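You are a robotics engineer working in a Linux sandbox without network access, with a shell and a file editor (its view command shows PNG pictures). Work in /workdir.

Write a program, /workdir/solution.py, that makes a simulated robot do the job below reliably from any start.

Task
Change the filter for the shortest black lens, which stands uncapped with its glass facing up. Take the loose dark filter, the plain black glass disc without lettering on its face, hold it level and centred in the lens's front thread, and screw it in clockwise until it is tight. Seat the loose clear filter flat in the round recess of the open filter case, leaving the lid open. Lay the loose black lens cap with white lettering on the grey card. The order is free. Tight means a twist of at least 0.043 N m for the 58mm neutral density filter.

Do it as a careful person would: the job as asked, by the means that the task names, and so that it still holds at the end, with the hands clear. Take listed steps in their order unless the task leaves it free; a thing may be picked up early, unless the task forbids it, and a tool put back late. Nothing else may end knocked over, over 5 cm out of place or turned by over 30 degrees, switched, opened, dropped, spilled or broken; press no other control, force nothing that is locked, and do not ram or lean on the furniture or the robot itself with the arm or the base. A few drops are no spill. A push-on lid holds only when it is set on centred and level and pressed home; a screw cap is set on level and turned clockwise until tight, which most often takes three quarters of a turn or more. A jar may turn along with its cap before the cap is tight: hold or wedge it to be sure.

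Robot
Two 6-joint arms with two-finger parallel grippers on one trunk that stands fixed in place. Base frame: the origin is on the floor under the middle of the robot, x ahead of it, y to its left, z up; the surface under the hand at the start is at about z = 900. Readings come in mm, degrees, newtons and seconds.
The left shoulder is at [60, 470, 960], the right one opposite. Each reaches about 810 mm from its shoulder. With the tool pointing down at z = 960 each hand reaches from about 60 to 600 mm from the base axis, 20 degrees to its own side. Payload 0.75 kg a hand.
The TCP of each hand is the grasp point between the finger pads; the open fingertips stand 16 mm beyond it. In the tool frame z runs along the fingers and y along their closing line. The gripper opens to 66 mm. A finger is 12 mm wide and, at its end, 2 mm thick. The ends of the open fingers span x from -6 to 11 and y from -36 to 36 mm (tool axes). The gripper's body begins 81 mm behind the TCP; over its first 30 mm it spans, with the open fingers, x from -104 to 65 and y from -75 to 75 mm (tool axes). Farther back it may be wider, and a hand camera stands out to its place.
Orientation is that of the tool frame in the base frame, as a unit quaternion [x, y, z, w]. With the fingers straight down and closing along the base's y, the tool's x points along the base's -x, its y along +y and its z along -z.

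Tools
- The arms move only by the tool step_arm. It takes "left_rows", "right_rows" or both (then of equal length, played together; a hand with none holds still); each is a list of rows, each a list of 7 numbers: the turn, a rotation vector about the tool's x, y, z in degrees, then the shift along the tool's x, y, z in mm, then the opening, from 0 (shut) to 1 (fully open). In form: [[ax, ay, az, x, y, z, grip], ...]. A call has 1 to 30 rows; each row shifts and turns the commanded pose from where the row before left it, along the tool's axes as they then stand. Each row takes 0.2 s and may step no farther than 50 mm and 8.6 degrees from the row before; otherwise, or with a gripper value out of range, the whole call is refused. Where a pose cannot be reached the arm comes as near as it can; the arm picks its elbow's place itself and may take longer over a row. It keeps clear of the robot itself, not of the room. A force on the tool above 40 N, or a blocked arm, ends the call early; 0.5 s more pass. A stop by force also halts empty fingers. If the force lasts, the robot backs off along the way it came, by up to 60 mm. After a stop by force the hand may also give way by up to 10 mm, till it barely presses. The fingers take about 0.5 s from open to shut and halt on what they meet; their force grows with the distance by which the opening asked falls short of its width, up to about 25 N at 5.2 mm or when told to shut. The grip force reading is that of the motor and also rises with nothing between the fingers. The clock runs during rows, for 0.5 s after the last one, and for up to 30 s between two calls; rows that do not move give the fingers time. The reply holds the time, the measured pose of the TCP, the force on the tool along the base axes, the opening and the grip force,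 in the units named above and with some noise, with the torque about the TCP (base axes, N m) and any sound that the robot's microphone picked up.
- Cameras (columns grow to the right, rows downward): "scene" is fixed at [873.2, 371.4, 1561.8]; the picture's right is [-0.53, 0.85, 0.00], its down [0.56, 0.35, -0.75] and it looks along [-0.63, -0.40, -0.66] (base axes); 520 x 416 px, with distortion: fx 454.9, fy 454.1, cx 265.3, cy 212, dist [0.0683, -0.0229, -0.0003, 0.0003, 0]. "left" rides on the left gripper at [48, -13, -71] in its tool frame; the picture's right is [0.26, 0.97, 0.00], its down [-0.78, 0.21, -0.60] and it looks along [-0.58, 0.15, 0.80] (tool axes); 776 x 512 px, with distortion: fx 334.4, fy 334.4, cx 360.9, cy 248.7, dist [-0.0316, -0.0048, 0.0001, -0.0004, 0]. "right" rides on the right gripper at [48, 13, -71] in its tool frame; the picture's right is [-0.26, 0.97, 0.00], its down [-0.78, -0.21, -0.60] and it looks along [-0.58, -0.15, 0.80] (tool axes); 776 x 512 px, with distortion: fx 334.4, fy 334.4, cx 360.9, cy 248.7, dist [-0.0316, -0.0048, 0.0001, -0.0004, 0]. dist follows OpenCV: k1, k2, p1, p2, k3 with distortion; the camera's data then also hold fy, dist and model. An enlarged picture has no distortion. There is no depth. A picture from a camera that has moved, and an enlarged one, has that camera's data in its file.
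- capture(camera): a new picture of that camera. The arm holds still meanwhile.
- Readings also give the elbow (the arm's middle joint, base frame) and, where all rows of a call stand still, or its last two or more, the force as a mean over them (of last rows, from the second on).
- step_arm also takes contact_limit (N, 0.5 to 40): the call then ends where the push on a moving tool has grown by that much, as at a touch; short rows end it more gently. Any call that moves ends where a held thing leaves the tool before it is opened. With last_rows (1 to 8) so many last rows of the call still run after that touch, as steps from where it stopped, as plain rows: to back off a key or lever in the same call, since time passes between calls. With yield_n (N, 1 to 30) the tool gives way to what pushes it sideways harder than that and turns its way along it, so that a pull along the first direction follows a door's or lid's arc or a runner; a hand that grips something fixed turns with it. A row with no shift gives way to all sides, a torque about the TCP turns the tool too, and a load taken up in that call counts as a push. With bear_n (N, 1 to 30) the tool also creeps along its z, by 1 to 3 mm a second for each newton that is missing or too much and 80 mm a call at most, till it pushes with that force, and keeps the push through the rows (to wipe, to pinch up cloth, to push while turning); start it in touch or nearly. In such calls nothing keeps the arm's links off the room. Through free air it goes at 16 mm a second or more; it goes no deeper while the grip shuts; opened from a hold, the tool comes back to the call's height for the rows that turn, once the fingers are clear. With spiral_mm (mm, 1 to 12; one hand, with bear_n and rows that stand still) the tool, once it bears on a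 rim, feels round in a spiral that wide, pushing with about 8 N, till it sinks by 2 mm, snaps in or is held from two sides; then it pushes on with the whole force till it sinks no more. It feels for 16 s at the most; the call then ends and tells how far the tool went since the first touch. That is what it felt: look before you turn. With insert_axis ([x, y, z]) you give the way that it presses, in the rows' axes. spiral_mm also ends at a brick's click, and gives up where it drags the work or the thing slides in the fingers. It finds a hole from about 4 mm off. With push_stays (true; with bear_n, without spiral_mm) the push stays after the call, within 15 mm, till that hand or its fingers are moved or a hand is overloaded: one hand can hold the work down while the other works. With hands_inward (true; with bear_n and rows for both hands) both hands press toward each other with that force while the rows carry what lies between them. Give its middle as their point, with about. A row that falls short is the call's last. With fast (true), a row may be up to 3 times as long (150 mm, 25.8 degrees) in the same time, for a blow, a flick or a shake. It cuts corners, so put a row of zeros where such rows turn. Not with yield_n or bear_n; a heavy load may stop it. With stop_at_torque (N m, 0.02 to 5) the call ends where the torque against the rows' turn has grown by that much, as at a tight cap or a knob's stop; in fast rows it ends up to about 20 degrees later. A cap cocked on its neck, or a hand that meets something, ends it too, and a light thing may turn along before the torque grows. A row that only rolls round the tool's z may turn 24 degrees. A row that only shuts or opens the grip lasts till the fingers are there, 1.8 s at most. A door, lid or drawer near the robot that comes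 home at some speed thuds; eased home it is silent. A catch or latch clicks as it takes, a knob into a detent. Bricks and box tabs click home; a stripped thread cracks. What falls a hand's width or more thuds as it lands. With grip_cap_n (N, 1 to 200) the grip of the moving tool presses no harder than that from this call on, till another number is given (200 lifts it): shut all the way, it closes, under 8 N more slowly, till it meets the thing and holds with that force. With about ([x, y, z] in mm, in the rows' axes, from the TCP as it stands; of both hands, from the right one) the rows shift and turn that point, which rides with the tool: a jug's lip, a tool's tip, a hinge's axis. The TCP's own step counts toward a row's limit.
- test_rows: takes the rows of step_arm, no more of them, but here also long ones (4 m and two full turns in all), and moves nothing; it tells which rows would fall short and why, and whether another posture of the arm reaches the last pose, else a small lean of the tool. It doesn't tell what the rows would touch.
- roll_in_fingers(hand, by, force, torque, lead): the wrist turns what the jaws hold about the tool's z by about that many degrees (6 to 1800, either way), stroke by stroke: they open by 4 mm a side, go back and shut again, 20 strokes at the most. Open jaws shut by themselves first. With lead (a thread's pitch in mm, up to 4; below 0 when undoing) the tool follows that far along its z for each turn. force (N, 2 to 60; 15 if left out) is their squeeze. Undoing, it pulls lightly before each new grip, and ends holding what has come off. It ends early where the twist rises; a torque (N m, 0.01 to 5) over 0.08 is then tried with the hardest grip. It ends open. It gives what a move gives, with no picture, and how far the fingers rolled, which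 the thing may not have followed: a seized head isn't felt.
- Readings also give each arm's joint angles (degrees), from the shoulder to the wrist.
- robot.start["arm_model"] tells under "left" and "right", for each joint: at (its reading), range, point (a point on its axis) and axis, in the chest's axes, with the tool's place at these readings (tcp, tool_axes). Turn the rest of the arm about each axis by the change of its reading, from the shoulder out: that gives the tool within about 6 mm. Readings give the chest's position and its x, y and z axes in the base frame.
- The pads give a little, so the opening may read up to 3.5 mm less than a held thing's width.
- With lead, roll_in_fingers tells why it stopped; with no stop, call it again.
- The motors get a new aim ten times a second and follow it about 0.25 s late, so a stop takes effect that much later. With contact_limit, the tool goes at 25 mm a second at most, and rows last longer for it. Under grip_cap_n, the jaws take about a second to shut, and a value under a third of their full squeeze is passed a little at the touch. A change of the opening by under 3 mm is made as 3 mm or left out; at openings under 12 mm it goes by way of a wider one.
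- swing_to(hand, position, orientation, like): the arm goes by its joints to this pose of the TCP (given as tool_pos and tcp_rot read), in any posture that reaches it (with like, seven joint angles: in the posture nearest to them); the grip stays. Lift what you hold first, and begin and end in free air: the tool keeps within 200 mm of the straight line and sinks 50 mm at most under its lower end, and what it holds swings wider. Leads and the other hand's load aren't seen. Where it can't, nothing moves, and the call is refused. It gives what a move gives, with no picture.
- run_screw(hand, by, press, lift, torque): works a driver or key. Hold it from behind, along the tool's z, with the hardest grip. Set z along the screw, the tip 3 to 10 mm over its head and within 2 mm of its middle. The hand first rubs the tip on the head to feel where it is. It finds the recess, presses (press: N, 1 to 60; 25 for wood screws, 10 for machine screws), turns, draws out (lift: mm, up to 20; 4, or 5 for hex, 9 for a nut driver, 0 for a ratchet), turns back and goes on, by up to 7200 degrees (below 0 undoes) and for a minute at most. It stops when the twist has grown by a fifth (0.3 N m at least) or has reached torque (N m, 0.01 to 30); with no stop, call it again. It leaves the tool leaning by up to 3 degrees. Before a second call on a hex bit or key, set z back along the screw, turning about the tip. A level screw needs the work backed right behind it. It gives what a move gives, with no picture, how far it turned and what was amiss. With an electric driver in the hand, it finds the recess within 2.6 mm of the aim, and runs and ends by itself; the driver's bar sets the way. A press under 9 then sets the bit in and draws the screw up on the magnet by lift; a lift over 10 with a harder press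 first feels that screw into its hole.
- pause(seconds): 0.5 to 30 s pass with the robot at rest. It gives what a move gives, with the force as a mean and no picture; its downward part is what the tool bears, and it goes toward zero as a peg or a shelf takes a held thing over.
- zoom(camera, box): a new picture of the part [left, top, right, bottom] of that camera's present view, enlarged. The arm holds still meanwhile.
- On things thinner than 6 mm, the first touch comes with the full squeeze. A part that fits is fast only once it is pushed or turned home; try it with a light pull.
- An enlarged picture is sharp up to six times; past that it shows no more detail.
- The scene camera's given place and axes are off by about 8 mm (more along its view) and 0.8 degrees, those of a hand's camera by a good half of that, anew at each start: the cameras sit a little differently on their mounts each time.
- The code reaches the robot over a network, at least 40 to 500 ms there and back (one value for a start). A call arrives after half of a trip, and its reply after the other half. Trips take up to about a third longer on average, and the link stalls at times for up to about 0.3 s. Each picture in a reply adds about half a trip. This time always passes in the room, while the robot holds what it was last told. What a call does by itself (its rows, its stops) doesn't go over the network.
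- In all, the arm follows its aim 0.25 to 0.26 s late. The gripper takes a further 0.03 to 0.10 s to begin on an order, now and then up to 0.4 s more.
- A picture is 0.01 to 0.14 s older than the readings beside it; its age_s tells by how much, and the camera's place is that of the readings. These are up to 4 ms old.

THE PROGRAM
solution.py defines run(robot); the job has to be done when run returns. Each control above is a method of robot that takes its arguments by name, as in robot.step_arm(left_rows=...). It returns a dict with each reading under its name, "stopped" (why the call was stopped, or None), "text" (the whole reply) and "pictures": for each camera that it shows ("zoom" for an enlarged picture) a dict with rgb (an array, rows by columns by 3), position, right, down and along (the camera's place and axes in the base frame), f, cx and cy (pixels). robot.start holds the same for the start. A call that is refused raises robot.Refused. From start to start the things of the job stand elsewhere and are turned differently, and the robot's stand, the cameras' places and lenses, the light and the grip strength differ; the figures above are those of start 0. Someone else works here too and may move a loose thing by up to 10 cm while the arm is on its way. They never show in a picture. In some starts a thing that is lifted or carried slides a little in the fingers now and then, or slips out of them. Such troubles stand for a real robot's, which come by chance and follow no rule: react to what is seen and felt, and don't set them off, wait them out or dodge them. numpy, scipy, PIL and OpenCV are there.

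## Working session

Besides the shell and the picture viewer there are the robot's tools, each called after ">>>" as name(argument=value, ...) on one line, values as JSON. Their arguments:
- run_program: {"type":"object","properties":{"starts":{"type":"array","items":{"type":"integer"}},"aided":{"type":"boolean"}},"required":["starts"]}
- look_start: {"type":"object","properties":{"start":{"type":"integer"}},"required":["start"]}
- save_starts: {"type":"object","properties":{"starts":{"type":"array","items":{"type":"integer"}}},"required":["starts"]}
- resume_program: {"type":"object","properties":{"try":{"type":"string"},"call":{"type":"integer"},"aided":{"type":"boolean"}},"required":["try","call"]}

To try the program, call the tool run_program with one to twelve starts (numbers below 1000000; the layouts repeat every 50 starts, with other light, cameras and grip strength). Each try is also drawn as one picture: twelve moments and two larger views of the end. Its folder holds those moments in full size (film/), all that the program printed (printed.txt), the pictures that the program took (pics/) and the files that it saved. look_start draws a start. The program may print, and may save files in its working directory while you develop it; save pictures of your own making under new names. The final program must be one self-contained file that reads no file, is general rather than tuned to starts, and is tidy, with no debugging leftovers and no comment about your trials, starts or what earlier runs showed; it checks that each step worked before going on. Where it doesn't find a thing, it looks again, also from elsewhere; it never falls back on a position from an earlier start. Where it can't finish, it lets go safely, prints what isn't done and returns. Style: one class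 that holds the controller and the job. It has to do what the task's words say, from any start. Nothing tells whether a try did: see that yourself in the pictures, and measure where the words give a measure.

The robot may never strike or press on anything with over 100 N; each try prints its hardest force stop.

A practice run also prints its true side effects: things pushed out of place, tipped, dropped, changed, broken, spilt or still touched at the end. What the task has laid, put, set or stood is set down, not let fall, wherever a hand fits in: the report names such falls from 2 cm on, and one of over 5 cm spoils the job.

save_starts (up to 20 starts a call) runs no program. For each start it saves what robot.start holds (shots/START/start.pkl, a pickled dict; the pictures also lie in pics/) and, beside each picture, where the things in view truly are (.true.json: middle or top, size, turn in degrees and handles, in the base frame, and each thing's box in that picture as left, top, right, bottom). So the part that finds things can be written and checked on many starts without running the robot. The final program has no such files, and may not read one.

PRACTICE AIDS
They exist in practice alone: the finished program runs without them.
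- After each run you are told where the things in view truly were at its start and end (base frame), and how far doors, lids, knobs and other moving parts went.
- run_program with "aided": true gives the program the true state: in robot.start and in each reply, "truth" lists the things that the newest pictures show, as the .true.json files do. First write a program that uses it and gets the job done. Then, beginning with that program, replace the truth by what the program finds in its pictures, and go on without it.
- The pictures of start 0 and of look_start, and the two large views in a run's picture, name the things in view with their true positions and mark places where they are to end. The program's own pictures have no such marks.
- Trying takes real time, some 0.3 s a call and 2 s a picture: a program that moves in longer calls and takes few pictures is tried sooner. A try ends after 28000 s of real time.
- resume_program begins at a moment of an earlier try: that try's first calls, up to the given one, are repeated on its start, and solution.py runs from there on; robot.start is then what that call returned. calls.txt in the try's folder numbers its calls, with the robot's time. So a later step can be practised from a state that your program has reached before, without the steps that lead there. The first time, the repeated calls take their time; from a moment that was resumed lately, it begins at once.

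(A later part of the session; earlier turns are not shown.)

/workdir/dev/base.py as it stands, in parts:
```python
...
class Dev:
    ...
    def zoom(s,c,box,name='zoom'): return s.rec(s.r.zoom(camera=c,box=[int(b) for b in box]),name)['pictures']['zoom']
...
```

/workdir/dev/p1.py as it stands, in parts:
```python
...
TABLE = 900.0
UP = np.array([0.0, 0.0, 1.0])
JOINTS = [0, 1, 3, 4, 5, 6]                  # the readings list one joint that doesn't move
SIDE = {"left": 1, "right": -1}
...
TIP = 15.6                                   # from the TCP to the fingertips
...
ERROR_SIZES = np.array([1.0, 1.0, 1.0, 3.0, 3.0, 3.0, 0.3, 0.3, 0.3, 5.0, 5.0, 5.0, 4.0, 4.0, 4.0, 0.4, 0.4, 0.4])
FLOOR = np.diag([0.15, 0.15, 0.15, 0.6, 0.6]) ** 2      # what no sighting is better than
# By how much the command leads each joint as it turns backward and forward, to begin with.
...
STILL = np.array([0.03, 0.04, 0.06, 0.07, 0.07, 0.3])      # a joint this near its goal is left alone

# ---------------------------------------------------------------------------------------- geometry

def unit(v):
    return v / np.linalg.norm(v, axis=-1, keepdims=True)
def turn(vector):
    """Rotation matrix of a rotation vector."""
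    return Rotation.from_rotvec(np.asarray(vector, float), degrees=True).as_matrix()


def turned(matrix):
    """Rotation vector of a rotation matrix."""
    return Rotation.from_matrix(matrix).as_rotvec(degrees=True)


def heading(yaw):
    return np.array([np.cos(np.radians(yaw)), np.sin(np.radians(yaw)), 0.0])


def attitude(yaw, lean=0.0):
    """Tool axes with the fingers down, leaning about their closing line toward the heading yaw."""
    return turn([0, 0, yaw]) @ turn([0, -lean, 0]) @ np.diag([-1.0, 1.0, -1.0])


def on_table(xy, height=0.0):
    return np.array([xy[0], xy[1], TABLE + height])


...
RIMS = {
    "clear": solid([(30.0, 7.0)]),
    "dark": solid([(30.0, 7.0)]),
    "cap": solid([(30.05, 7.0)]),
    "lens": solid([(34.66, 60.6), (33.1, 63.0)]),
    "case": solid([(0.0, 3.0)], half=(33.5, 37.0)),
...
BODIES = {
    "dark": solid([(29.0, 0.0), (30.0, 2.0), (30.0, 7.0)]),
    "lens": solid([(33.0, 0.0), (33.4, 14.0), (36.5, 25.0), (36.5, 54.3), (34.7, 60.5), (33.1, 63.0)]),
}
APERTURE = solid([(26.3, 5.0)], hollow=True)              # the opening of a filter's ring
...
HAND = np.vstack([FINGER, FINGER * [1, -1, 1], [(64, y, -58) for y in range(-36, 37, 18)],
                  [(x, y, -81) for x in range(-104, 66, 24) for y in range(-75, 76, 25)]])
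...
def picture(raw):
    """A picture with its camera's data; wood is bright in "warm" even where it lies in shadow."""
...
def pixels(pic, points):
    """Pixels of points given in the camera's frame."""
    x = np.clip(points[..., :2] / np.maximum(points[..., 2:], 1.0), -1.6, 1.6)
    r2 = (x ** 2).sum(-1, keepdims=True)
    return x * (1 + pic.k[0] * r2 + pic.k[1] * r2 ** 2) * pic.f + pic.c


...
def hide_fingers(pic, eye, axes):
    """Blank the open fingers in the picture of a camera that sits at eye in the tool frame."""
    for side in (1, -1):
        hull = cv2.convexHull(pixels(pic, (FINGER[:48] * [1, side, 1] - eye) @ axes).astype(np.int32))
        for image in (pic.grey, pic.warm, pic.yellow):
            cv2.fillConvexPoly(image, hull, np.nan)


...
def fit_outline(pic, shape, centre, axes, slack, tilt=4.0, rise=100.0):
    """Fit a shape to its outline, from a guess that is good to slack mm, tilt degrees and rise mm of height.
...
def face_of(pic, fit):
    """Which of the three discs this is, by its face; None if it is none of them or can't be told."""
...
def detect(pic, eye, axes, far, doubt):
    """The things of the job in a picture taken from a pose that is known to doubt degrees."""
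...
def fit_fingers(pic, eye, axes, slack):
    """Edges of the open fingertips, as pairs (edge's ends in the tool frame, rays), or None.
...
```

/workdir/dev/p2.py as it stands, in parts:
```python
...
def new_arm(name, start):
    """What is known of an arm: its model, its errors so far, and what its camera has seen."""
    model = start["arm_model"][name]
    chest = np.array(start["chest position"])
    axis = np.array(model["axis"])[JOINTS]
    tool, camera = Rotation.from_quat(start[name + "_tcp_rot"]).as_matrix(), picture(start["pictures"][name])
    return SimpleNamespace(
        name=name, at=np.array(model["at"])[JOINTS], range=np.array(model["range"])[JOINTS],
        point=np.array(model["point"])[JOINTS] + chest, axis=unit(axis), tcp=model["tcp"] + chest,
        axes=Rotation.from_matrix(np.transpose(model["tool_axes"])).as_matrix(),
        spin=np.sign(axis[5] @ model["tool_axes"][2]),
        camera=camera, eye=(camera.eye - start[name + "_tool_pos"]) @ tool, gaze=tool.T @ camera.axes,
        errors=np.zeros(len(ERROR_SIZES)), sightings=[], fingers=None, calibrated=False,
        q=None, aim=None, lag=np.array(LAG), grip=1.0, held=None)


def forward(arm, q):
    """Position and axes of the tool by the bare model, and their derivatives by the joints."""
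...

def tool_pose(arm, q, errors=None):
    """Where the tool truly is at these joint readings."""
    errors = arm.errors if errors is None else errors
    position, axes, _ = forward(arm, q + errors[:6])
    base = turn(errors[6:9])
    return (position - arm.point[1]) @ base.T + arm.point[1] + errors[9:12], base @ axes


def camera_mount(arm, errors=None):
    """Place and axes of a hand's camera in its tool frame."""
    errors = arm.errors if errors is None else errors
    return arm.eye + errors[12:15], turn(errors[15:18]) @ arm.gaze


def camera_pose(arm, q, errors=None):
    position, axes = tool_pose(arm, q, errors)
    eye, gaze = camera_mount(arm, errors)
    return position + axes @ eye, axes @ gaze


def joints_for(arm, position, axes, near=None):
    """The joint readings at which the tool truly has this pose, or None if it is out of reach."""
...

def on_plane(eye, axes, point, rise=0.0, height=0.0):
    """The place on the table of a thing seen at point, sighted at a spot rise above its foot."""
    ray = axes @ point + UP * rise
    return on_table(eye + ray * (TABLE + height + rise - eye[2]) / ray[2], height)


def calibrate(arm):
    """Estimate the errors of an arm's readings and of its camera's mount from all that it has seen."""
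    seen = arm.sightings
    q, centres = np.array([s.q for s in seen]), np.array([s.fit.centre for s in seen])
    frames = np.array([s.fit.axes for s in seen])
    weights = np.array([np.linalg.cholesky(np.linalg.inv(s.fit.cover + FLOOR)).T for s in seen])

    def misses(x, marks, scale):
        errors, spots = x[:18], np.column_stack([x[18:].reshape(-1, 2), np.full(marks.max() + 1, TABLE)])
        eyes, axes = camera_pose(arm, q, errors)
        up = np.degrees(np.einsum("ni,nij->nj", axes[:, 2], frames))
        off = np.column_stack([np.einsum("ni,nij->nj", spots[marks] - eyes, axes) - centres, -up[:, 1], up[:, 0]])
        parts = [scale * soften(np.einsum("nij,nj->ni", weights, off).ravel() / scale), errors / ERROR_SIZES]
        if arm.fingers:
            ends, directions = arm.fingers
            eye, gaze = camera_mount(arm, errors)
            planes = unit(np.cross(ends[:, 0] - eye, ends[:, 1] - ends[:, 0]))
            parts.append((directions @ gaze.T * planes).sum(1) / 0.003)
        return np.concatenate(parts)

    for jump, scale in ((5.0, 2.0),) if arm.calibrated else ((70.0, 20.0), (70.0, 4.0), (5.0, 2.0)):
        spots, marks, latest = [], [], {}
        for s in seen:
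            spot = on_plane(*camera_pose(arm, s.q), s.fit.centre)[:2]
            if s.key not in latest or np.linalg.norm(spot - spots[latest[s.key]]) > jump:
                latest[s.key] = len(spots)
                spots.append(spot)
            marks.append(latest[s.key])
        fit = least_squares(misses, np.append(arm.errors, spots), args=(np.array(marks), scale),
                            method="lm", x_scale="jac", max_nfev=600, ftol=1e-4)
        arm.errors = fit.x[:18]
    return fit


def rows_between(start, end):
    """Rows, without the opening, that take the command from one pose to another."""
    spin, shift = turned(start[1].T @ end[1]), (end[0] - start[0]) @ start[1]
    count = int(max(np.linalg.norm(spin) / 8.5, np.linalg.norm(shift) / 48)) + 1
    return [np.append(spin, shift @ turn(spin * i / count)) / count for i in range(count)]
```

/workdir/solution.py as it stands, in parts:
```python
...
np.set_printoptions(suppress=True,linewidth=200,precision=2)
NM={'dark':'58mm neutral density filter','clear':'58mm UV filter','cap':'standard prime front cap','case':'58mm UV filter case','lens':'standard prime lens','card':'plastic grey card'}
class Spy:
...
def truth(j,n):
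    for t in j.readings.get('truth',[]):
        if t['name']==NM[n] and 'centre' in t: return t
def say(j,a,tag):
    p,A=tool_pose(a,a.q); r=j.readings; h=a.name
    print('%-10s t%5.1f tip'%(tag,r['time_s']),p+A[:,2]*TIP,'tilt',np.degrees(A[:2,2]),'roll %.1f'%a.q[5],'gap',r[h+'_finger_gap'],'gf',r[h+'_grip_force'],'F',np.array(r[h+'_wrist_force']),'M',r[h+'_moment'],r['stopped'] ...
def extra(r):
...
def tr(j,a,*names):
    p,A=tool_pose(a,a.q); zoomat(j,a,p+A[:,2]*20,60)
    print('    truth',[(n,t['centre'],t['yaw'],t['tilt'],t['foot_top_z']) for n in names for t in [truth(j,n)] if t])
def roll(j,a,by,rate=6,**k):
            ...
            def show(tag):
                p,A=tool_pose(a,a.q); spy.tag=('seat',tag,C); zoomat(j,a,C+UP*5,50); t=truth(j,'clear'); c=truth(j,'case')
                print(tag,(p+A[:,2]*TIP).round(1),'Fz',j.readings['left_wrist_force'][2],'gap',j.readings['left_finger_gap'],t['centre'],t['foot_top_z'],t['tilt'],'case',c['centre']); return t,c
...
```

```bash
cd /workdir/dev; python3 - <<'E'
s=open('p1.py').read()
s=s.replace('''FLOOR = np.diag([0.15, 0.15, 0.15, 0.6, 0.6]) ** 2 ''','''FLOOR = np.diag([0.15, 0.15, 0.15, 0.3, 0.3]) ** 2 ''')
s=s.replace('''

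# ---------------------------------------------------------------------------------------- geometry''','''
CRUISE = 105.0                               # the fingertips' height over the table between places
HOVER = 18.0                                 # their height over a thing that is being measured
BITE = 3.6                                   # their height over the foot of a disc that they hold
GRIP_X = {"dark": 0.3, "clear": 3.5, "cap": 4.5}      # a disc's middle in the tool; the dark one is to spin on its axis
SQUEEZE = 22.0                               # N
LEANS = range(0, 41, 4)
LOOKOUTS = [(260, 160, 0), (270, 350, 0), (420, 150, -20), (380, 260, -110), (400, 160, 110)]      # x, y, yaw
# Calibration views: which of two things, yaw from the arm's bearing, lean, distance short of it, height.
VIEWS = [(0, 0, 0, 0, 105), (0, 120, 0, 10, 105), (0, -120, 0, 10, 105), (0, 0, 15, 0, 105), (0, -30, 0, 50, 170),
         (1, -70, 0, 0, 105), (1, 70, 0, 30, 105)]
BULK = {"dark": (31, 7), "clear": (31, 7), "cap": (31, 8), "lens": (41, 64), "case": (52, 7), "card": (78, 2)}
THREAD = 720.0                               # from the first bite of the thread to its seat
TWIST = 0.05                                 # N m, a little over what counts as tight


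# ---------------------------------------------------------------------------------------- geometry''')
open('p1.py','w').write(s)
s=open('p2.py').read()
s=s.replace("sightings=[], fingers=None, calibrated=False,","fingers=None, calibrated=False, parked=False,")
s=s.replace('''def calibrate(arm):
    """Estimate the errors of an arm's readings and of its camera's mount from all that it has seen."""
    seen = arm.sightings
''','''def calibrate(arm, seen):
    """Estimate the errors of an arm's readings and of its camera's mount from what it has seen."""
''')
s=s.replace("((5.0, 2.0),) if arm.calibrated else","").replace("in ((5.0, 2.0),) if arm.calibrated else ","in ").replace("for jump, scale in  ((","for jump, scale in ((")
s=s.replace("s.key","s.name").replace("    return fit\n\n\ndef rows_between","    arm.calibrated = True\n\n\ndef rows_between")
s=s.replace('''def on_plane(eye, axes, point, rise=0.0, height=0.0):
    """The place on the table of a thing seen at point, sighted at a spot rise above its foot."""
    ray = axes @ point + UP * rise
    return on_table(eye + ray * (TABLE + height + rise - eye[2]) / ray[2], height)
''','''def bearing(arm, spot):
    return np.degrees(np.arctan2(spot[1] - arm.point[1, 1], spot[0] - arm.point[1, 0]))


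def distance(arm, spot):
    return np.linalg.norm((spot - arm.point[1])[:2])


def tips(arm):
    """The point between the fingertips, and the tool's axes."""
    position, axes = tool_pose(arm, arm.q)
    return position + TIP * axes[:, 2], axes


def leaning(arm, tip, axes, most=40):
    """The tool's pose with the fingertips at a point, leaning outward as far as the arm's reach needs."""
    for lean in np.arange(0, most + 0.1, 0.5):
        tilted = turn(-lean * heading(bearing(arm, tip) + 90)) @ axes
        if joints_for(arm, tip - TIP * tilted[:, 2], tilted) is not None:
            return tip - TIP * tilted[:, 2], tilted
    raise Setback("a place is out of reach")


def gripping(name, spot, axes):
    """The point between the fingertips when they hold a disc that has its foot at a spot."""
    return spot + UP * BITE - GRIP_X[name] * axes[:, 0]


def on_plane(eye, axes, point):
    """The place on the table of what a camera sees at a point."""
    ray = axes @ point
    return on_table(eye + ray * (TABLE - eye[2]) / ray[2])
''')
s=s.replace('''def tool_pose(''','''def refine(arm, q, position, axes):
    """Joint angles near q that agree with a pose as it is read, which is finer than they are."""
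    now, facing, slopes = forward(arm, q)
    off = np.append(position - now, turned(axes @ facing.T))
    return q + np.linalg.solve(slopes.T @ slopes + np.eye(6), slopes.T @ off)


def tool_pose(''')
open('p2.py','w').write(s)
E
grep -n "jump, scale" p2.py
cat > p3.py <<'E'


class Setback(Exception):
    """A step didn't go as it should."""


class FilterChange:
    """Moves the arms and does the job."""

    def __init__(self, robot):
        self.robot, self.readings, self.places = robot, {}, {}
        self.arms = [new_arm(name, robot.start) for name in SIDE]
        self.note(robot.start)

    # ------------------------------------------------------------------------------------- moving

    def note(self, reply):
        self.readings.update(reply)
        for arm in self.arms:
            arm.q = refine(arm, np.array(self.readings[arm.name + "_joint angles"])[JOINTS],
                           self.readings[arm.name + "_tool_pos"],
                           Rotation.from_quat(self.readings[arm.name + "_tcp_rot"]).as_matrix())
        return reply

    def anchor(self, arm):
        """Give an arm an absolute command where it stands, so that its command is known."""
        arm.aim = arm.q + arm.lag.mean(0)
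        position, axes, _ = forward(arm, arm.aim)
        self.note(self.robot.swing_to(hand=arm.name, position=position.tolist(),
                                      orientation=Rotation.from_matrix(axes).as_quat().tolist(),
                                      like=self.readings[arm.name + "_joint angles"]))

    def play(self, arm, rows, **options):
        """Run rows of six numbers with the arm's present opening; tells why they stopped, if they did."""
        rows = [[*map(float, row), arm.grip] for row in rows]
        for first in range(0, len(rows), 30):
            reply = self.note(self.robot.step_arm(**{arm.name + "_rows": rows[first:first + 30]}, **options))
            if reply["stopped"]:
                arm.aim = arm.q + arm.lag.mean(0)
                return reply["stopped"]
        return None

    def move(self, arm, position, axes, pace=25.0, touch=False):
        """Go straight to a true pose, with the command leading each joint by what its friction takes."""
        goal = joints_for(arm, position, axes)
        if goal is None:
            raise Setback("a place is out of reach")
        start, facing = tool_pose(arm, arm.q)
        bend = np.arccos(min(facing[:, 2] @ axes[:, 2], 1))
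        swing = np.degrees(np.cross(facing[:, 2], axes[:, 2])) / np.sinc(bend / np.pi)
        roll = turned((turn(swing) @ facing).T @ axes)[2]
        roll += 360 * round((arm.spin * (goal[5] - arm.q[5]) - roll) / 360)
        count = int(1.5 * max(np.linalg.norm(position - start) / pace, np.hypot(np.degrees(bend), roll) / 8)) + 1
        shares = 0.5 - 0.5 * np.cos(np.linspace(0, np.pi, count + 1))
        path = [arm.q]
        for share in shares[1:-1]:
            q = joints_for(arm, start + share * (position - start),
                           turn(share * swing) @ facing @ turn([0, 0, share * roll]), path[-1])
            path.append(arm.q + share * (goal - arm.q) if q is None else q)
        path = np.array(path + [goal])
        rates = np.diff(path, axis=0) / np.diff(shares)[:, None]
        ways = (np.sign(rates) * (np.abs(rates) > STILL))[[0, *range(count)]]
        rows = []
        for aim in path + arm.lag.mean(0) + ways * np.ptp(arm.lag, axis=0) / 2:
            rows += rows_between(forward(arm, arm.aim), forward(arm, aim))
            arm.aim = aim
        arm.parked = False
        stopped = self.play(arm, rows + [np.zeros(6)])
        if stopped:
            raise Setback(stopped)
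        if np.abs(goal - arm.q).max() > 3:
            self.anchor(arm)
            raise Setback("the arm didn't follow")
        if touch:
            return
        if np.linalg.norm(position - start) < 30 and tool_pose(arm, arm.q)[0][2] - position[2] > 3.5:
            raise Setback("something is under the fingers")
        surprise = (arm.aim - arm.q - arm.lag.mean(0)) * np.abs(ways[-1]) - ways[-1] * np.ptp(arm.lag, axis=0) / 2
        if np.abs(goal - path[0])[1:3].max() > 4:
            arm.lag += 0.7 * surprise
        else:
            arm.lag += surprise * np.where(ways[-1] == [[-1], [1]], 0.5, 0.2)
        arm.lag.sort(0)

    def reach(self, arm, tip, axes, within=5.0, pace=25.0):
        """Bring the fingertips to a point, and correct till they are there."""
        position, axes = leaning(arm, tip, axes)
        for attempt in range(24):
            self.move(arm, position, axes, pace)
            now, facing = tips(arm)
            off = max(np.linalg.norm((now - tip)[:2]), abs(now[2] - tip[2]), 0.7 * np.linalg.norm(turned(facing @ axes.T)))
            if off < within * max(1, attempt / 10):
                return
        raise Setback("the hand doesn't come to its place")

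    def rise(self, arm, height=CRUISE):
        tip, axes = tips(arm)
        if tip[2] < TABLE + height - 8:
            self.reach(arm, on_table(tip, height), axes, pace=15.0)

    def park(self, arm):
        if not arm.parked:
            self.rise(arm)
            self.reach(arm, on_table((250, 470 * SIDE[arm.name]), 210), attitude(0), within=15.0)
            arm.parked = True

    def travel(self, arm, spot, axes, height=CRUISE):
        """Go over a spot, high above all things and with the other arm out of the way."""
        self.park(self.arms[arm is self.arms[0]])
        self.rise(arm)
        self.reach(arm, on_table(spot, height), axes)

    def bear(self, arm, push=0.0, rows=1, **options):
        """Rest the command in the middle of the joints' friction, or push down by so much of it."""
        aim = arm.q + arm.lag.mean(0) + push * np.array([0, 1.25, 0.45, 0, 0, 0])
        steps, arm.aim = rows_between(forward(arm, arm.aim), forward(arm, aim)), aim
        stopped = self.play(arm, steps + [np.zeros(6)] * rows, **options)
        if stopped:
            raise Setback(stopped)

    def roll(self, arm, by, rows, **options):
        """Turn the hand clockwise about its own axis; tells why it stopped, if it did."""
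        arm.aim = arm.aim + np.eye(6)[5] * by * arm.spin
        return self.play(arm, [[0, 0, by / rows, 0, 0, 0]] * rows, **options)

    def holds(self, arm):
        """Whether the shut fingers stand a disc's width apart."""
        return arm.grip == 0 and 56.5 < self.readings[arm.name + "_finger_gap"] < 63.5

    def shut(self, arm):
        arm.grip = 0.0
        self.bear(arm, rows=7, grip_cap_n=SQUEEZE)
        if not self.holds(arm):
            raise Setback("the fingers didn't close on the disc")

    def release(self, arm):
        arm.grip, arm.held = 1.0, None
        self.bear(arm, rows=4)

    # ------------------------------------------------------------------------------------ looking

    def remember(self, found, eye, axes):
        """Note where things are; nothing is taken to have jumped farther than someone would move it."""
        for name, fit in found.items():
            spot = on_plane(eye, axes, fit.centre)
            if name not in self.places or np.linalg.norm(spot - self.places[name].spot) < 140:
                side = axes @ fit.axes[:, 0]
                self.places[name] = SimpleNamespace(spot=spot, yaw=np.degrees(np.arctan2(side[1], side[0])))

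    def shoot(self, arm, box=None):
        """A picture from a hand; the place that comes with it brings the arm's readings up to date."""
        if box is None:
            pic = picture(self.robot.capture(camera=arm.name)["pictures"][arm.name])
        else:
            pic = picture(self.robot.zoom(camera=arm.name, box=box)["pictures"]["zoom"])
        axes = pic.axes @ arm.gaze.T
        arm.q = refine(arm, arm.q, pic.eye - axes @ arm.eye, axes)
        return pic

    def close_up(self, arm, centre, size):
        """An enlarged picture of what lies within size mm of a point in the camera's frame."""
        whole = arm.camera.size
        half = min(size * arm.camera.f[0] / centre[2] / whole[1], 0.49) * whole
        middle = np.clip(pixels(arm.camera, centre), half, whole - half)
        return self.shoot(arm, np.append(middle - half, middle + half).astype(int).tolist())

    def look(self, arm):
        pic = self.shoot(arm)
        hide_fingers(pic, *camera_mount(arm))
        eye, axes = camera_pose(arm, arm.q)
        found = detect(pic, eye, axes, 450, 1 if arm.calibrated else 4)
        self.remember(found, eye, axes)
        return found

    def look_out(self, arm, lookout):
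        x, y, yaw = lookout
        self.travel(arm, (x, y * SIDE[arm.name]), attitude(yaw * SIDE[arm.name]), 190)
        self.look(arm)

    def look_at_scene(self, raw, names):
        pic = picture(raw)
        found = detect(pic, pic.eye, pic.axes, 1500, 1)
        self.remember({name: found[name] for name in names if name in found}, pic.eye, pic.axes)

    def spot_of(self, name):
        """Where a thing was last seen; if that isn't known, both hands and the scene camera search."""
        for arm in sorted(self.arms, key=lambda arm: arm.parked):
            for lookout in LOOKOUTS:
                if name not in self.places:
                    self.look_out(arm, lookout)
        if name not in self.places:
            for arm in self.arms:
                self.park(arm)
            self.look_at_scene(self.robot.capture(camera="scene")["pictures"]["scene"], [name])
        if name not in self.places:
            raise Setback(f"the {name} isn't to be found")
        return self.places[name].spot

    def nearest_arm(self, name):
        spot = self.spot_of(name)
        return min(self.arms, key=lambda arm: distance(arm, spot))

    def locate(self, arm, name):
        """Look at a thing from above, if need be from two more sides, and tell where it is now."""
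        spot = self.spot_of(name)
        for swing, short, height in ((0, 0, CRUISE), (25, 70, 160), (-70, 40, 140)):
            yaw = bearing(arm, spot) + swing
            self.travel(arm, spot - (short + RIMS[name].radius) * heading(yaw), attitude(yaw), height)
            if name in self.look(arm):
                return self.places[name].spot
        del self.places[name]
        raise Setback(f"the {name} is no longer where it was")

    def measure(self, arm, shape, spot, frame, slack, least, pic=None, **doubts):
        """Fit a shape that is thought to stand at a spot; least is the share of its outline that has to show."""
        if pic is None:
            eye, axes = camera_pose(arm, arm.q)
            pic = self.close_up(arm, (spot + UP * shape.height - eye) @ axes, shape.radius + slack + 6)
        eye, axes = camera_pose(arm, arm.q)
        fit = fit_outline(pic, shape, (spot - eye) @ axes, axes.T @ frame, slack, **doubts)
        if fit is None or fit.share < least:
            raise Setback("a thing isn't where it was expected")
        fit.pic, fit.up = pic, axes @ fit.axes[:, 2]
        fit.spot = eye + axes @ fit.centre + shape.height * (fit.up - frame[:, 2])
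        return fit

    def survey(self, arm):
        """Calibrate an arm on its own fingertips and on two things that it sees from several sides."""
        marks, seen = [], []
        for lookout in LOOKOUTS:
            self.look_out(arm, lookout)
            marks = [name for name in ("dark", "clear", "case", "cap")
                     if name in self.places and distance(arm, self.places[name].spot) < 610]
            if len(marks) > 1:
                break
        for mark, swing, lean, short, height in VIEWS * 2 * bool(marks):
            if len(seen) >= len(VIEWS) and arm.fingers:
                break
            name = marks[mark % len(marks)]
            spot = self.places[name].spot
            yaw = bearing(arm, spot) + swing
            self.travel(arm, spot - short * heading(yaw), attitude(yaw, lean), height)
            if not arm.fingers:
                eye, gaze = camera_mount(arm)
                arm.fingers = fit_fingers(self.close_up(arm, ([3, 0, 8] - eye) @ gaze, 38), eye, gaze, 12)
            rough = self.look(arm).get(name)
            if rough:
                pic = self.close_up(arm, rough.centre, RIMS[name].radius + 12)
                fit = fit_outline(pic, RIMS[name], rough.centre, rough.axes, 2.5)
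                if fit and fit.share > 0.65:
                    seen.append(SimpleNamespace(name=name, q=arm.q, fit=fit))
        if len(seen) < 4 or not arm.fingers:
            raise Setback(f"the {arm.name} hand saw too little to calibrate itself")
        calibrate(arm, seen)
        self.look(arm)

    # ----------------------------------------------------------------------------------- planning

    def room(self, points, ignored):
        """How far points are from each thing that is in the way; the case's lid may lie on either side."""
        things = {name: (place.spot, *BULK[name]) for name, place in self.places.items() if name not in ignored}
        for side in (-1, 1) if "case" in things else ():
            things["lid", side] = (things["case"][0] + 78 * side * heading(self.places["case"].yaw), 50, 11)
        return {name: np.maximum(np.linalg.norm((points - spot)[:, :2], axis=1) - radius, points[:, 2] - TABLE - height).min()
                for name, (spot, radius, height) in things.items()}

    def way_in(self, arm, name, spot, lean, target=None):
        """The attitude with this lean that leaves most room to hold a disc at a spot; None if there is none."""
        options = []
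        for swing in range(-150, 151, 15):
            axes = attitude(bearing(arm, spot) + swing, lean)
            position = gripping(name, spot, axes) - TIP * axes[:, 2]
            room = self.room(position + HAND @ axes.T, (name, target, "card"))
            if room.get("lens", 99) > 6:
                options.append((sum(max(25 - gap, 0) ** 2 for gap in room.values()) + 0.1 * abs(swing), position, axes))
        for _, position, axes in sorted(options, key=lambda option: option[0]):
            if joints_for(arm, position + 8 * UP, axes) is not None:
                return axes
        return None

    def ways(self, name, spot, target=None):
        """The arms and leans with which a disc can be held at a spot, the most upright first."""
        return ((arm, lean) for lean in LEANS for arm in sorted(self.arms, key=lambda arm: distance(arm, spot))
                if self.way_in(arm, name, spot, lean, target) is not None)

    def bare_spot(self, name, *takers):
        """The roomiest spot on the table at which all these arms, each with its lean, can hold a disc."""
        spots = [on_table((x, y)) for x in range(290, 471, 20) for y in range(-240, 241, 20)]
        rooms = [min(self.room(spot[None], (name,)).values(), default=99) for spot in spots]
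        for i in np.argsort([-min(room, 75) + 0.02 * abs(spot[1]) for spot, room in zip(spots, rooms)]):
            if rooms[i] > 36 and all(self.way_in(arm, name, spots[i], lean) is not None for arm, lean in takers):
                return spots[i]
        raise Setback(f"there is no free place for the {name}")

    # ----------------------------------------------------------------------------------- handling

    def grasp(self, arm, name, spot, axes, lean):
        """Close the fingers on a disc that has just been measured."""
        self.reach(arm, gripping(name, spot, axes), axes, within=0.6, pace=5.0)
        self.shut(arm)
        tip, axes = tips(arm)
        arm.held = SimpleNamespace(name=name, lean=lean, foot=(spot - tip) @ axes, frame=axes.T)

    def pick(self, arm, name, lean):
        spot = self.locate(arm, name)
        axes = self.way_in(arm, name, spot, lean)
        if axes is None:
            raise Setback(f"the {name} is out of this hand's reach")
        self.travel(arm, spot, axes)
        self.reach(arm, gripping(name, spot, axes) + UP * (HOVER + 4), axes, within=2.0, pace=15.0)
        fit = self.measure(arm, RIMS[name] if lean < 10 else BODIES["dark"], spot, np.eye(3), 5, 0.6, tilt=1.0)
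        if face_of(fit.pic, fit) not in (name, None):
            del self.places[name]
            raise Setback(f"this is not the {name}")
        self.grasp(arm, name, fit.spot, axes, lean)
        del self.places[name]
        self.rise(arm)

    def fetch(self, name, arm, lean):
        """See that an arm can take a disc with this lean; if it can't, the disc is first laid nearer."""
        spot = self.locate(self.nearest_arm(name), name)
        if self.way_in(arm, name, spot, lean) is None:
            giver = next(self.ways(name, spot), None)
            if giver is None:
                raise Setback(f"the {name} is out of reach")
            between = self.bare_spot(name, giver, (arm, lean))
            self.pick(giver[0], name, giver[1])
            self.set_down(giver[0], between)

    def check_hold(self, arm):
        """Measure how a disc sits in the fingers."""
        tip, axes = tips(arm)
        held = arm.held
        if not self.holds(arm):
            raise Setback(f"the {held.name} has slipped out")
        fit = self.measure(arm, RIMS[held.name], tip + axes @ held.foot, axes @ held.frame, 4, 0.6)
        tip, axes = tips(arm)
        held.foot = (fit.spot - tip) @ axes
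        if np.linalg.norm(np.cross(fit.up @ axes, held.frame[:, 2])) > np.radians(2.5) or held.foot[2] > BITE + 1.8:
            raise Setback(f"the {held.name} has shifted in the fingers")

    def carry(self, arm, spot, axes, within, pace=5.0):
        """Bring the foot of the held disc to a spot."""
        self.reach(arm, spot - axes @ arm.held.foot, axes, within, pace)

    def touch_down(self, arm, depth):
        tip, axes = tips(arm)
        self.move(arm, *leaning(arm, tip - UP * depth, axes), pace=2.0, touch=True)

    def set_down(self, arm, spot):
        """Lay the held disc on the table or the card."""
        name = arm.held.name
        axes = self.way_in(arm, name, spot, arm.held.lean)
        if axes is None:
            raise Setback(f"there is no way to lay the {name} down")
        self.travel(arm, spot, axes)
        self.carry(arm, spot + UP * 12, axes, 2.0, pace=15.0)
        self.carry(arm, spot + UP * 5, axes, 1.5)
        self.touch_down(arm, 7.0)
        self.release(arm)
        self.places[name] = SimpleNamespace(spot=on_table(spot), yaw=0.0)
        self.rise(arm)

    def recover(self):
        """After a setback, lay down what a hand holds, and go up with open fingers."""
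        for arm in self.arms:
            if arm.held and self.holds(arm):
                self.rise(arm)
                self.set_down(arm, self.bare_spot(arm.held.name, (arm, arm.held.lean)))
            elif arm.grip < 1:
                self.release(arm)
            self.rise(arm)

    # ---------------------------------------------------------------------------------------- job

    def calibrate_arms(self):
        for arm in self.arms:
            if not arm.calibrated:
                self.survey(arm)

    def lay_cap(self):
        """Lay the cap on the card."""
        card = self.locate(self.nearest_arm("card"), "card") + UP * RIMS["card"].height
        arm, lean = next(self.ways("cap", card), (None, None))
        if arm is None:
            raise Setback("the card is out of reach")
        self.fetch("cap", arm, lean)
        self.pick(arm, "cap", lean)
        self.set_down(arm, card)
        self.locate(arm, "card")
        card = self.places["card"]
        offset = (self.locate(arm, "cap") - card.spot) @ turn([0, 0, card.yaw])
        if (np.abs(offset[:2]) > RIMS["card"].half - 32).any():
            raise Setback("the cap doesn't lie wholly on the card")

    def seat_clear(self):
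        """Seat the clear filter in the case."""
        spot = self.locate(self.nearest_arm("case"), "case")
        frame, floor = turn([0, 0, self.places["case"].yaw]), UP * RIMS["case"].height
        arm, lean = next(self.ways("clear", spot + floor, "case"), (None, None))
        if arm is None:
            raise Setback("the case is out of reach")
        self.fetch("clear", arm, lean)
        self.pick(arm, "clear", lean)
        axes = self.way_in(arm, "clear", spot + floor, lean, "case")
        self.check_hold(arm)
        self.travel(arm, spot, axes)
        self.carry(arm, spot + UP * 14, axes, 1.0, pace=15.0)
        case = self.measure(arm, RIMS["case"], spot, frame, 5, 0.45, tilt=0.5, rise=1.0)
        for _ in range(4):
            self.carry(arm, case.spot + floor + UP * 5, axes, 0.8)
            self.carry(arm, case.spot + floor + UP * 1.8, axes, 0.4)
            self.release(arm)
            self.reach(arm, on_table(case.spot, 60), axes, pace=10.0)
            case = self.measure(arm, RIMS["case"], case.spot, frame, 5, 0.55, tilt=0.5)
            disc = self.measure(arm, APERTURE, case.spot + floor, np.eye(3), 4, 0.4, case.pic, tilt=0.02, rise=0.02)
            if np.linalg.norm((disc.spot - case.spot)[:2]) < 0.9:
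                return
            self.reach(arm, disc.spot + UP * HOVER, axes, within=2.0)
            self.grasp(arm, "clear", disc.spot + UP, axes, lean)
        raise Setback("the clear filter doesn't sink into the recess")

    def screw_in_dark(self):
        """Screw the dark filter into the lens."""
        arm = self.nearest_arm("lens")
        self.fetch("dark", arm, 0)
        spot = self.locate(arm, "lens")
        top = UP * RIMS["lens"].height
        ahead = joints_for(arm, *leaning(arm, spot + top, attitude(bearing(arm, spot))))
        axes = attitude(bearing(arm, spot) + 165 + arm.spin * ahead[5])
        self.travel(arm, spot, axes)
        self.reach(arm, spot + top + UP * HOVER, axes, within=1.5, pace=10.0)
        lens = self.measure(arm, RIMS["lens"], spot, np.eye(3), 3, 0.7, tilt=1.0, rise=1.0)
        mouth = lens.spot + top
        self.pick(arm, "dark", 0)
        self.travel(arm, mouth - 70 * axes[:, 0], axes)
        self.check_hold(arm)
        self.travel(arm, mouth, axes)
        self.carry(arm, mouth + UP * (HOVER - BITE), axes, 1.5)
        self.carry(arm, mouth + UP * 2, axes, 0.45)
        self.touch_down(arm, 2.5)
        turned_by = 0.0
        for _ in range(8):
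            self.bear(arm, push=1.3, rows=2)
            start = arm.q[5]
            stopped = self.roll(arm, 328 if turned_by < THREAD - 340 else 150, 30, stop_at_torque=TWIST)
            turned_by += arm.spin * (arm.q[5] - start)
            self.release(arm)
            if stopped and turned_by > THREAD - 60:
                self.rise(arm)
                return
            back = arm.spin * (start - arm.q[5])
            self.roll(arm, back, int(abs(back) / 20) + 1)
            self.reach(arm, on_table(tips(arm)[0] * 0.5 + mouth * 0.5, mouth[2] - TABLE + 2.8), axes, within=0.6, pace=3.0)
            self.shut(arm)
        raise Setback("the dark filter doesn't get tight")

    def run(self):
        for arm in self.arms:
            self.anchor(arm)
        self.look_at_scene(self.robot.start["pictures"]["scene"], ("lens", "case", "card"))
        for step in (self.calibrate_arms, self.lay_cap, self.seat_clear, self.screw_in_dark):
            for _ in range(6):
                try:
                    self.recover()
                    step()
                    break
                except (Setback, self.robot.Refused) as setback:
                    print(f"{step.__name__}: {setback}")
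            else:
                print(f"Not done: {step.__name__}")
        self.recover()
        for arm in self.arms:
            self.park(arm)


def run(robot):
    FilterChange(robot).run()
E
cat > spy.py <<'E'


# ---- dev only
import pickle, functools, time as _time
np.set_printoptions(suppress=True,linewidth=200,precision=2)
NM={'dark':'58mm neutral density filter','clear':'58mm UV filter','cap':'standard prime front cap','case':'58mm UV filter case','lens':'standard prime lens','card':'plastic grey card'}
class Spy:
    def __init__(s,r): s.r=r; s.start=r.start; s.Refused=r.Refused; s.log=[('start',None,r.start,None)]; s.job=None; s.stack=[]; s.truth={}; s.lines=[]; s.see(r.start)
    def see(s,o):
        for t in o.get('truth',[]):
            for n in NM:
                if t['name']==NM[n] and 'centre' in t: s.truth[n]=t
    def __getattr__(s,n):
        def f(**k):
            out=getattr(s.r,n)(**k); s.see(out); j=s.job
            s.log.append((n,k,out,dict(tag=list(s.stack),errors={a.name:a.errors.copy() for a in j.arms},q={a.name:a.q.copy() for a in j.arms},lag={a.name:a.lag.copy() for a in j.arms},truth=dict(s.truth)) if j else None)); return out
        return f
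    def say(s,*a): s.lines.append('%3d t%4.0f '%(len(s.log)-1,s.job.readings['time_s'])+' '.join(str(x) for x in a))
    def save(s): pickle.dump(s.log,open('log.pkl','wb')); open('trace.txt','w').write('\n'.join(s.lines)+'\n')
def _short(x):
    if isinstance(x,SimpleNamespace): return getattr(x,'name',None) or ([k for k in RIMS if RIMS[k] is x]+['shape'])[0] if not hasattr(x,'share') else 'fit %s up %s sh %.2f'%(x.spot,np.degrees(x.up[:2]),x.share)
    if isinstance(x,np.ndarray): return str(x.round(1)) if x.ndim==1 else ''
    if isinstance(x,dict): return ','.join(x)
    return '' if x is None else '%.4g'%x if isinstance(x,float) else str(x)[:60]
def _state(j,a):
    t,A=tips(a); r=j.readings
    return 'tip %s tilt %s q5 %.0f gap %s Fz %s Mz %s'%(t.round(1),np.degrees(A[:2,2]).round(1),a.q[5],r[a.name+'_finger_gap'],r[a.name+'_wrist_force'][2],r[a.name+'_moment'][2])
def _tr(spy,*names):
    return ' '.join('%s%s/%d/%d/%s'%(n,[int(v) for v in t['centre'][:2]],t['yaw'],t['tilt'],int(t['foot_top_z'][0])) for n in names for t in [spy.truth.get(n)] if t)
def _wrap(name):
    f=getattr(FilterChange,name)
    @functools.wraps(f)
    def g(j,*a,**k):
        spy=j.robot; spy.stack.append(name); n0=len(spy.log); out='!'
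        try:
            out=f(j,*a,**k); return out
        except Exception as e:
            out='!! %s'%e; raise
        finally:
            spy.stack.pop(); arm=a[0] if a and hasattr(a[0],'spin') else None; extra=''
            if name in ('shut','release','touch_down','roll','carry','grasp') : extra=_state(j,arm)
            if name=='check_hold' and arm.held: extra='foot %s'%arm.held.foot
            if name=='survey': extra=str(arm.errors.round(1))
            if name=='measure' : extra=_tr(spy,*[n for n in NM if n in spy.truth and np.linalg.norm(np.subtract(spy.truth[n]['centre'],a[2])[:2])<40])
            spy.say(' '*len(spy.stack)+name,*[_short(x) for x in a[:3]],'[%d]'%(len(spy.log)-n0),'->',out[:150] if isinstance(out,str) else _short(out),extra)
    setattr(FilterChange,name,g)
for _n in 'shut release touch_down roll carry grasp check_hold survey measure look locate pick set_down bare_spot lay_cap seat_clear screw_in_dark'.split(): _wrap(_n)
def run(robot):
    spy=Spy(robot); j=FilterChange(spy); spy.job=j
    try: j.run()
    finally: spy.save()
E
cat > mk.sh <<'E'
cd /workdir/dev; cat p1.py p2.py p3.py "$@" > ../solution.py; python3 -c "import ast;ast.parse(open('/workdir/solution.py').read())"
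E
sh mk.sh spy.py
```

```text
134:    for jump, scale in ((70.0, 20.0), (70.0, 4.0), (5.0, 2.0)):
```

>>> run_program(starts=[0,5], aided=true)

```text
start 0: the program ran to its end; ended at 1003 s after 460 calls; force stops 0; side effects: none; picture: runs/021_start0/film.png
truly, at the start (base frame, mm): standard prime lens middle [380.0, -120.0, 936.0], turned -90.0 degrees; 58mm UV filter middle [405.0, 121.0, 903.0], turned 66.0 degrees; 58mm UV filter case top [511.0, 247.0, 903.0], turned -131.0 degrees; standard prime front cap middle [284.0, -168.0, 904.0], turned -169.0 degrees; plastic grey card middle [530.0, -71.0, 901.0], turned 84.0 degrees; standard lens focus ring middle [380.0, -120.0, 949.0], turned to 0.0 degrees (shut 0.0, open 110.0); standard prime rear cap middle [380.0, -120.0, 907.0], turned -90.0 degrees; 58mm neutral density filter middle [450.0, -220.0, 903.0], turned -90.0 degrees; 58mm UV filter case lid middle [451.0, 298.0, 905.0], turned to 175.0 degrees (shut 0.0, open 175.0); 58mm UV filter case middle [511.0, 247.0, 904.0], turned -131.0 degrees
truly, at the end (base frame, mm): standard prime lens middle [363.0, -56.0, 936.0], turned -45.0 degrees; 58mm UV filter middle [511.0, 246.0, 907.0], turned 160.0 degrees; 58mm UV filter case top [511.0, 247.0, 903.0], turned -131.0 degrees; standard prime front cap middle [531.0, -71.0, 906.0], turned -179.0 degrees; plastic grey card middle [531.0, -70.0, 901.0], turned 84.0 degrees; 58mm UV filter case lid middle [451.0, 298.0, 905.0], turned to 175.0 degrees (shut 0.0, open 175.0); 58mm UV filter case middle [511.0, 246.0, 904.0], turned -131.0 degrees
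truly, parts that move: standard lens focus ring turns from 0 (shut) to 110 (open) degrees: 0 at the start, 0 to 0 on the way, 0 at the end; 58mm UV filter case lid turns from 0 (shut) to 175 (open) degrees: 175 at the start, 175 to 175 on the way, 175 at the end; 58mm polarizing filter case lid turns from 0 (shut) to 175 (open) degrees: -0 at the start, -0 to -0 on the way, -0 at the end; 58mm polarizer ring turns from 0 (shut) to 360 (open) degrees: 0 at the start, 0 to 0 on the way, 0 at the end; 82mm UV filter case lid turns from 0 (shut) to 175 (open) degrees: -0 at the start, -0 to -0 on the way, -0 at the end; 58mm neutral density filter case lid turns from 0 (shut) to 175 (open) degrees: -0 at the start, -0 to -0 on the way, -0 at the end; 77mm polarizing filter case lid turns from 0 (shut) to 175 (open) degrees: -0 at the start, -0 to -0 on the way, -0 at the end; 77mm polarizer ring turns from 0 (shut) to 360 (open) degrees: -0 at the start, -0 to -0 on the way, -0 at the end
lay_cap: a thing isn't where it was expected
lay_cap: something is under the fingers
lay_cap: something is under the fingers
lay_cap: something is under the fingers
lay_cap: the arm didn't follow
screw_in_dark: a thing isn't where it was expected
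screw_in_dark: a thing isn't where it was expected
screw_in_dark: the dark has shifted in the fingers
screw_in_dark: the fingers didn't close on the disc
screw_in_dark: something is under the fingers
screw_in_dark: the dark isn't to be found
Not done: screw_in_dark

start 5: the program crashed; ended at 740 s after 305 calls; force stops 6, the hardest at 40 N; side effects: none; picture: runs/021_start5/film.png
truly, at the start (base frame, mm): standard prime lens middle [380.0, -20.0, 936.0], turned -90.0 degrees; 58mm UV filter middle [383.0, 161.0, 903.0], turned 119.0 degrees; 58mm UV filter case top [539.0, 259.0, 903.0], turned 117.0 degrees; standard prime front cap middle [272.0, -144.0, 904.0], turned 51.0 degrees; plastic grey card middle [514.0, 94.0, 901.0], turned -114.0 degrees; standard lens focus ring middle [380.0, -20.0, 949.0], turned to 0.0 degrees (shut 0.0, open 110.0); standard prime rear cap middle [380.0, -20.0, 907.0], turned -90.0 degrees; 58mm neutral density filter middle [450.0, -120.0, 903.0], turned -90.0 degrees; 58mm UV filter case middle [539.0, 259.0, 904.0], turned 117.0 degrees; 58mm UV filter case lid middle [609.0, 295.0, 905.0], turned to 175.0 degrees (shut 0.0, open 175.0); 58mm neutral density filter case lid middle [650.0, -127.0, 922.0], turned to -0.0 degrees (shut 0.0, open 175.0); 58mm neutral density filter case middle [652.0, -126.0, 913.0], turned -71.0 degrees
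truly, at the end (base frame, mm): standard prime lens middle [380.0, -20.0, 936.0], turned -90.0 degrees; 58mm UV filter middle [386.0, 159.0, 903.0], turned 120.0 degrees; 58mm UV filter case top [539.0, 259.0, 903.0], turned 117.0 degrees; standard prime front cap middle [292.0, -83.0, 904.0], turned 53.0 degrees; plastic grey card middle [514.0, 94.0, 901.0], turned -114.0 degrees; standard lens focus ring middle [380.0, -20.0, 949.0], turned to 0.0 degrees (shut 0.0, open 110.0); standard prime rear cap middle [380.0, -20.0, 907.0], turned -90.0 degrees; 58mm neutral density filter middle [450.0, -120.0, 903.0], turned -90.0 degrees; 58mm neutral density filter case lid middle [650.0, -127.0, 922.0], turned to -0.0 degrees (shut 0.0, open 175.0); 58mm neutral density filter case middle [652.0, -126.0, 913.0], turned -71.0 degrees; 58mm UV filter case middle [539.0, 259.0, 904.0], turned 117.0 degrees; 77mm polarizing filter case lid middle [711.0, -105.0, 923.0], turned to -0.0 degrees (shut 0.0, open 175.0); 77mm polarizer ring middle [711.0, -105.0, 920.0], turned to -0.0 degrees (shut 0.0, open 360.0); 77mm polarizing filter middle [712.0, -105.0, 916.0], turned -56.0 degrees; 77mm polarizing filter case middle [713.0, -105.0, 914.0], turned -71.0 degrees; 58mm UV filter case lid middle [609.0, 295.0, 905.0], turned to 175.0 degrees (shut 0.0, open 175.0)
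truly, parts that move: standard lens focus ring turns from 0 (shut) to 110 (open) degrees: 0 at the start, 0 to 0 on the way, 0 at the end; 58mm UV filter case lid turns from 0 (shut) to 175 (open) degrees: 175 at the start, 175 to 175 on the way, 175 at the end; 58mm neutral density filter case lid turns from 0 (shut) to 175 (open) degrees: -0 at the start, -0 to -0 on the way, -0 at the end; 58mm polarizing filter case lid turns from 0 (shut) to 175 (open) degrees: -0 at the start, -0 to -0 on the way, -0 at the end; 58mm polarizer ring turns from 0 (shut) to 360 (open) degrees: 0 at the start, 0 to 0 on the way, 0 at the end; 77mm polarizing filter case lid turns from 0 (shut) to 175 (open) degrees: -0 at the start, -0 to -0 on the way, -0 at the end; 82mm UV filter case lid turns from 0 (shut) to 175 (open) degrees: -0 at the start, -0 to -0 on the way, -0 at the end; 77mm polarizer ring turns from 0 (shut) to 360 (open) degrees: -0 at the start, -0 to -0 on the way, -0 at the end
he force on the tool passed its limit at 40 N (the readings are from after the stop); the commanded pose is now the measured one
calibrate_arms: stopped in row 12 (left hand): the force on the tool passed its limit at 40 N (the readings are from after the stop); the commanded pose is now the measured one
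calibrate_arms: stopped in row 12 (left hand): the force on the tool passed its limit at 40 N (the readings are from after the stop); the commanded pose is now the measured one
calibrate_arms: stopped in row 12 (left hand): the force on the tool passed its limit at 40 N (the readings are from after the stop); the commanded pose is now the measured one
calibrate_arms: something is under the fingers
calibrate_arms: something is under the fingers
Not done: calibrate_arms
lay_cap: the arm didn't follow
lay_cap: the arm didn't follow
lay_cap: the arm didn't follow
lay_cap: something is under the fingers
lay_cap: something is under the fingers
lay_cap: something is under the fingers
Not done: lay_cap
seat_clear: something is under the fingers
seat_clear: something is under the fingers
seat_clear: something is under the fingers
seat_clear: something is under the fingers
seat_clear: something is under the fingers
seat_clear: something is under the fingers
Not done: seat_clear
screw_in_dark: something is under the fingers
screw_in_dark: a thing isn't where it was expected
screw_in_dark: something is under the fingers
screw_in_dark: the arm didn't follow
screw_in_dark: a thing isn't where it was expected
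screw_in_dark: something is under the fingers
Not done: screw_in_dark
Traceback (most recent call last):
  File "solution.py", line 1049, in run
    try: j.run()
         ~~~~~^^
  File "solution.py", line 993, in run
    self.recover()
    ~~~~~~~~~~~~^^
  File "solution.py", line 893, in recover
    self.rise(arm)
    ~~~~~~~~~^^^^^
  File "solution.py", line 620, in rise
    self.reach(arm, on_table(tip, height), axes, pace=15.0)
    ~~~~~~~~~~^^^^^^^^^^^^^^^^^^^^^^^^^^^^^^^^^^^^^^^^^^^^^
  File "solution.py", line 610, in reach
    self.move(arm, position, axes, pace)
    ~~~~~~~~~^^^^^^^^^^^^^^^^^^^^^^^^^^^
  File "solution.py", line 598, in move
    raise Setback("something is under the fingers")
<run_path>.Setback: something is under the fingers
```

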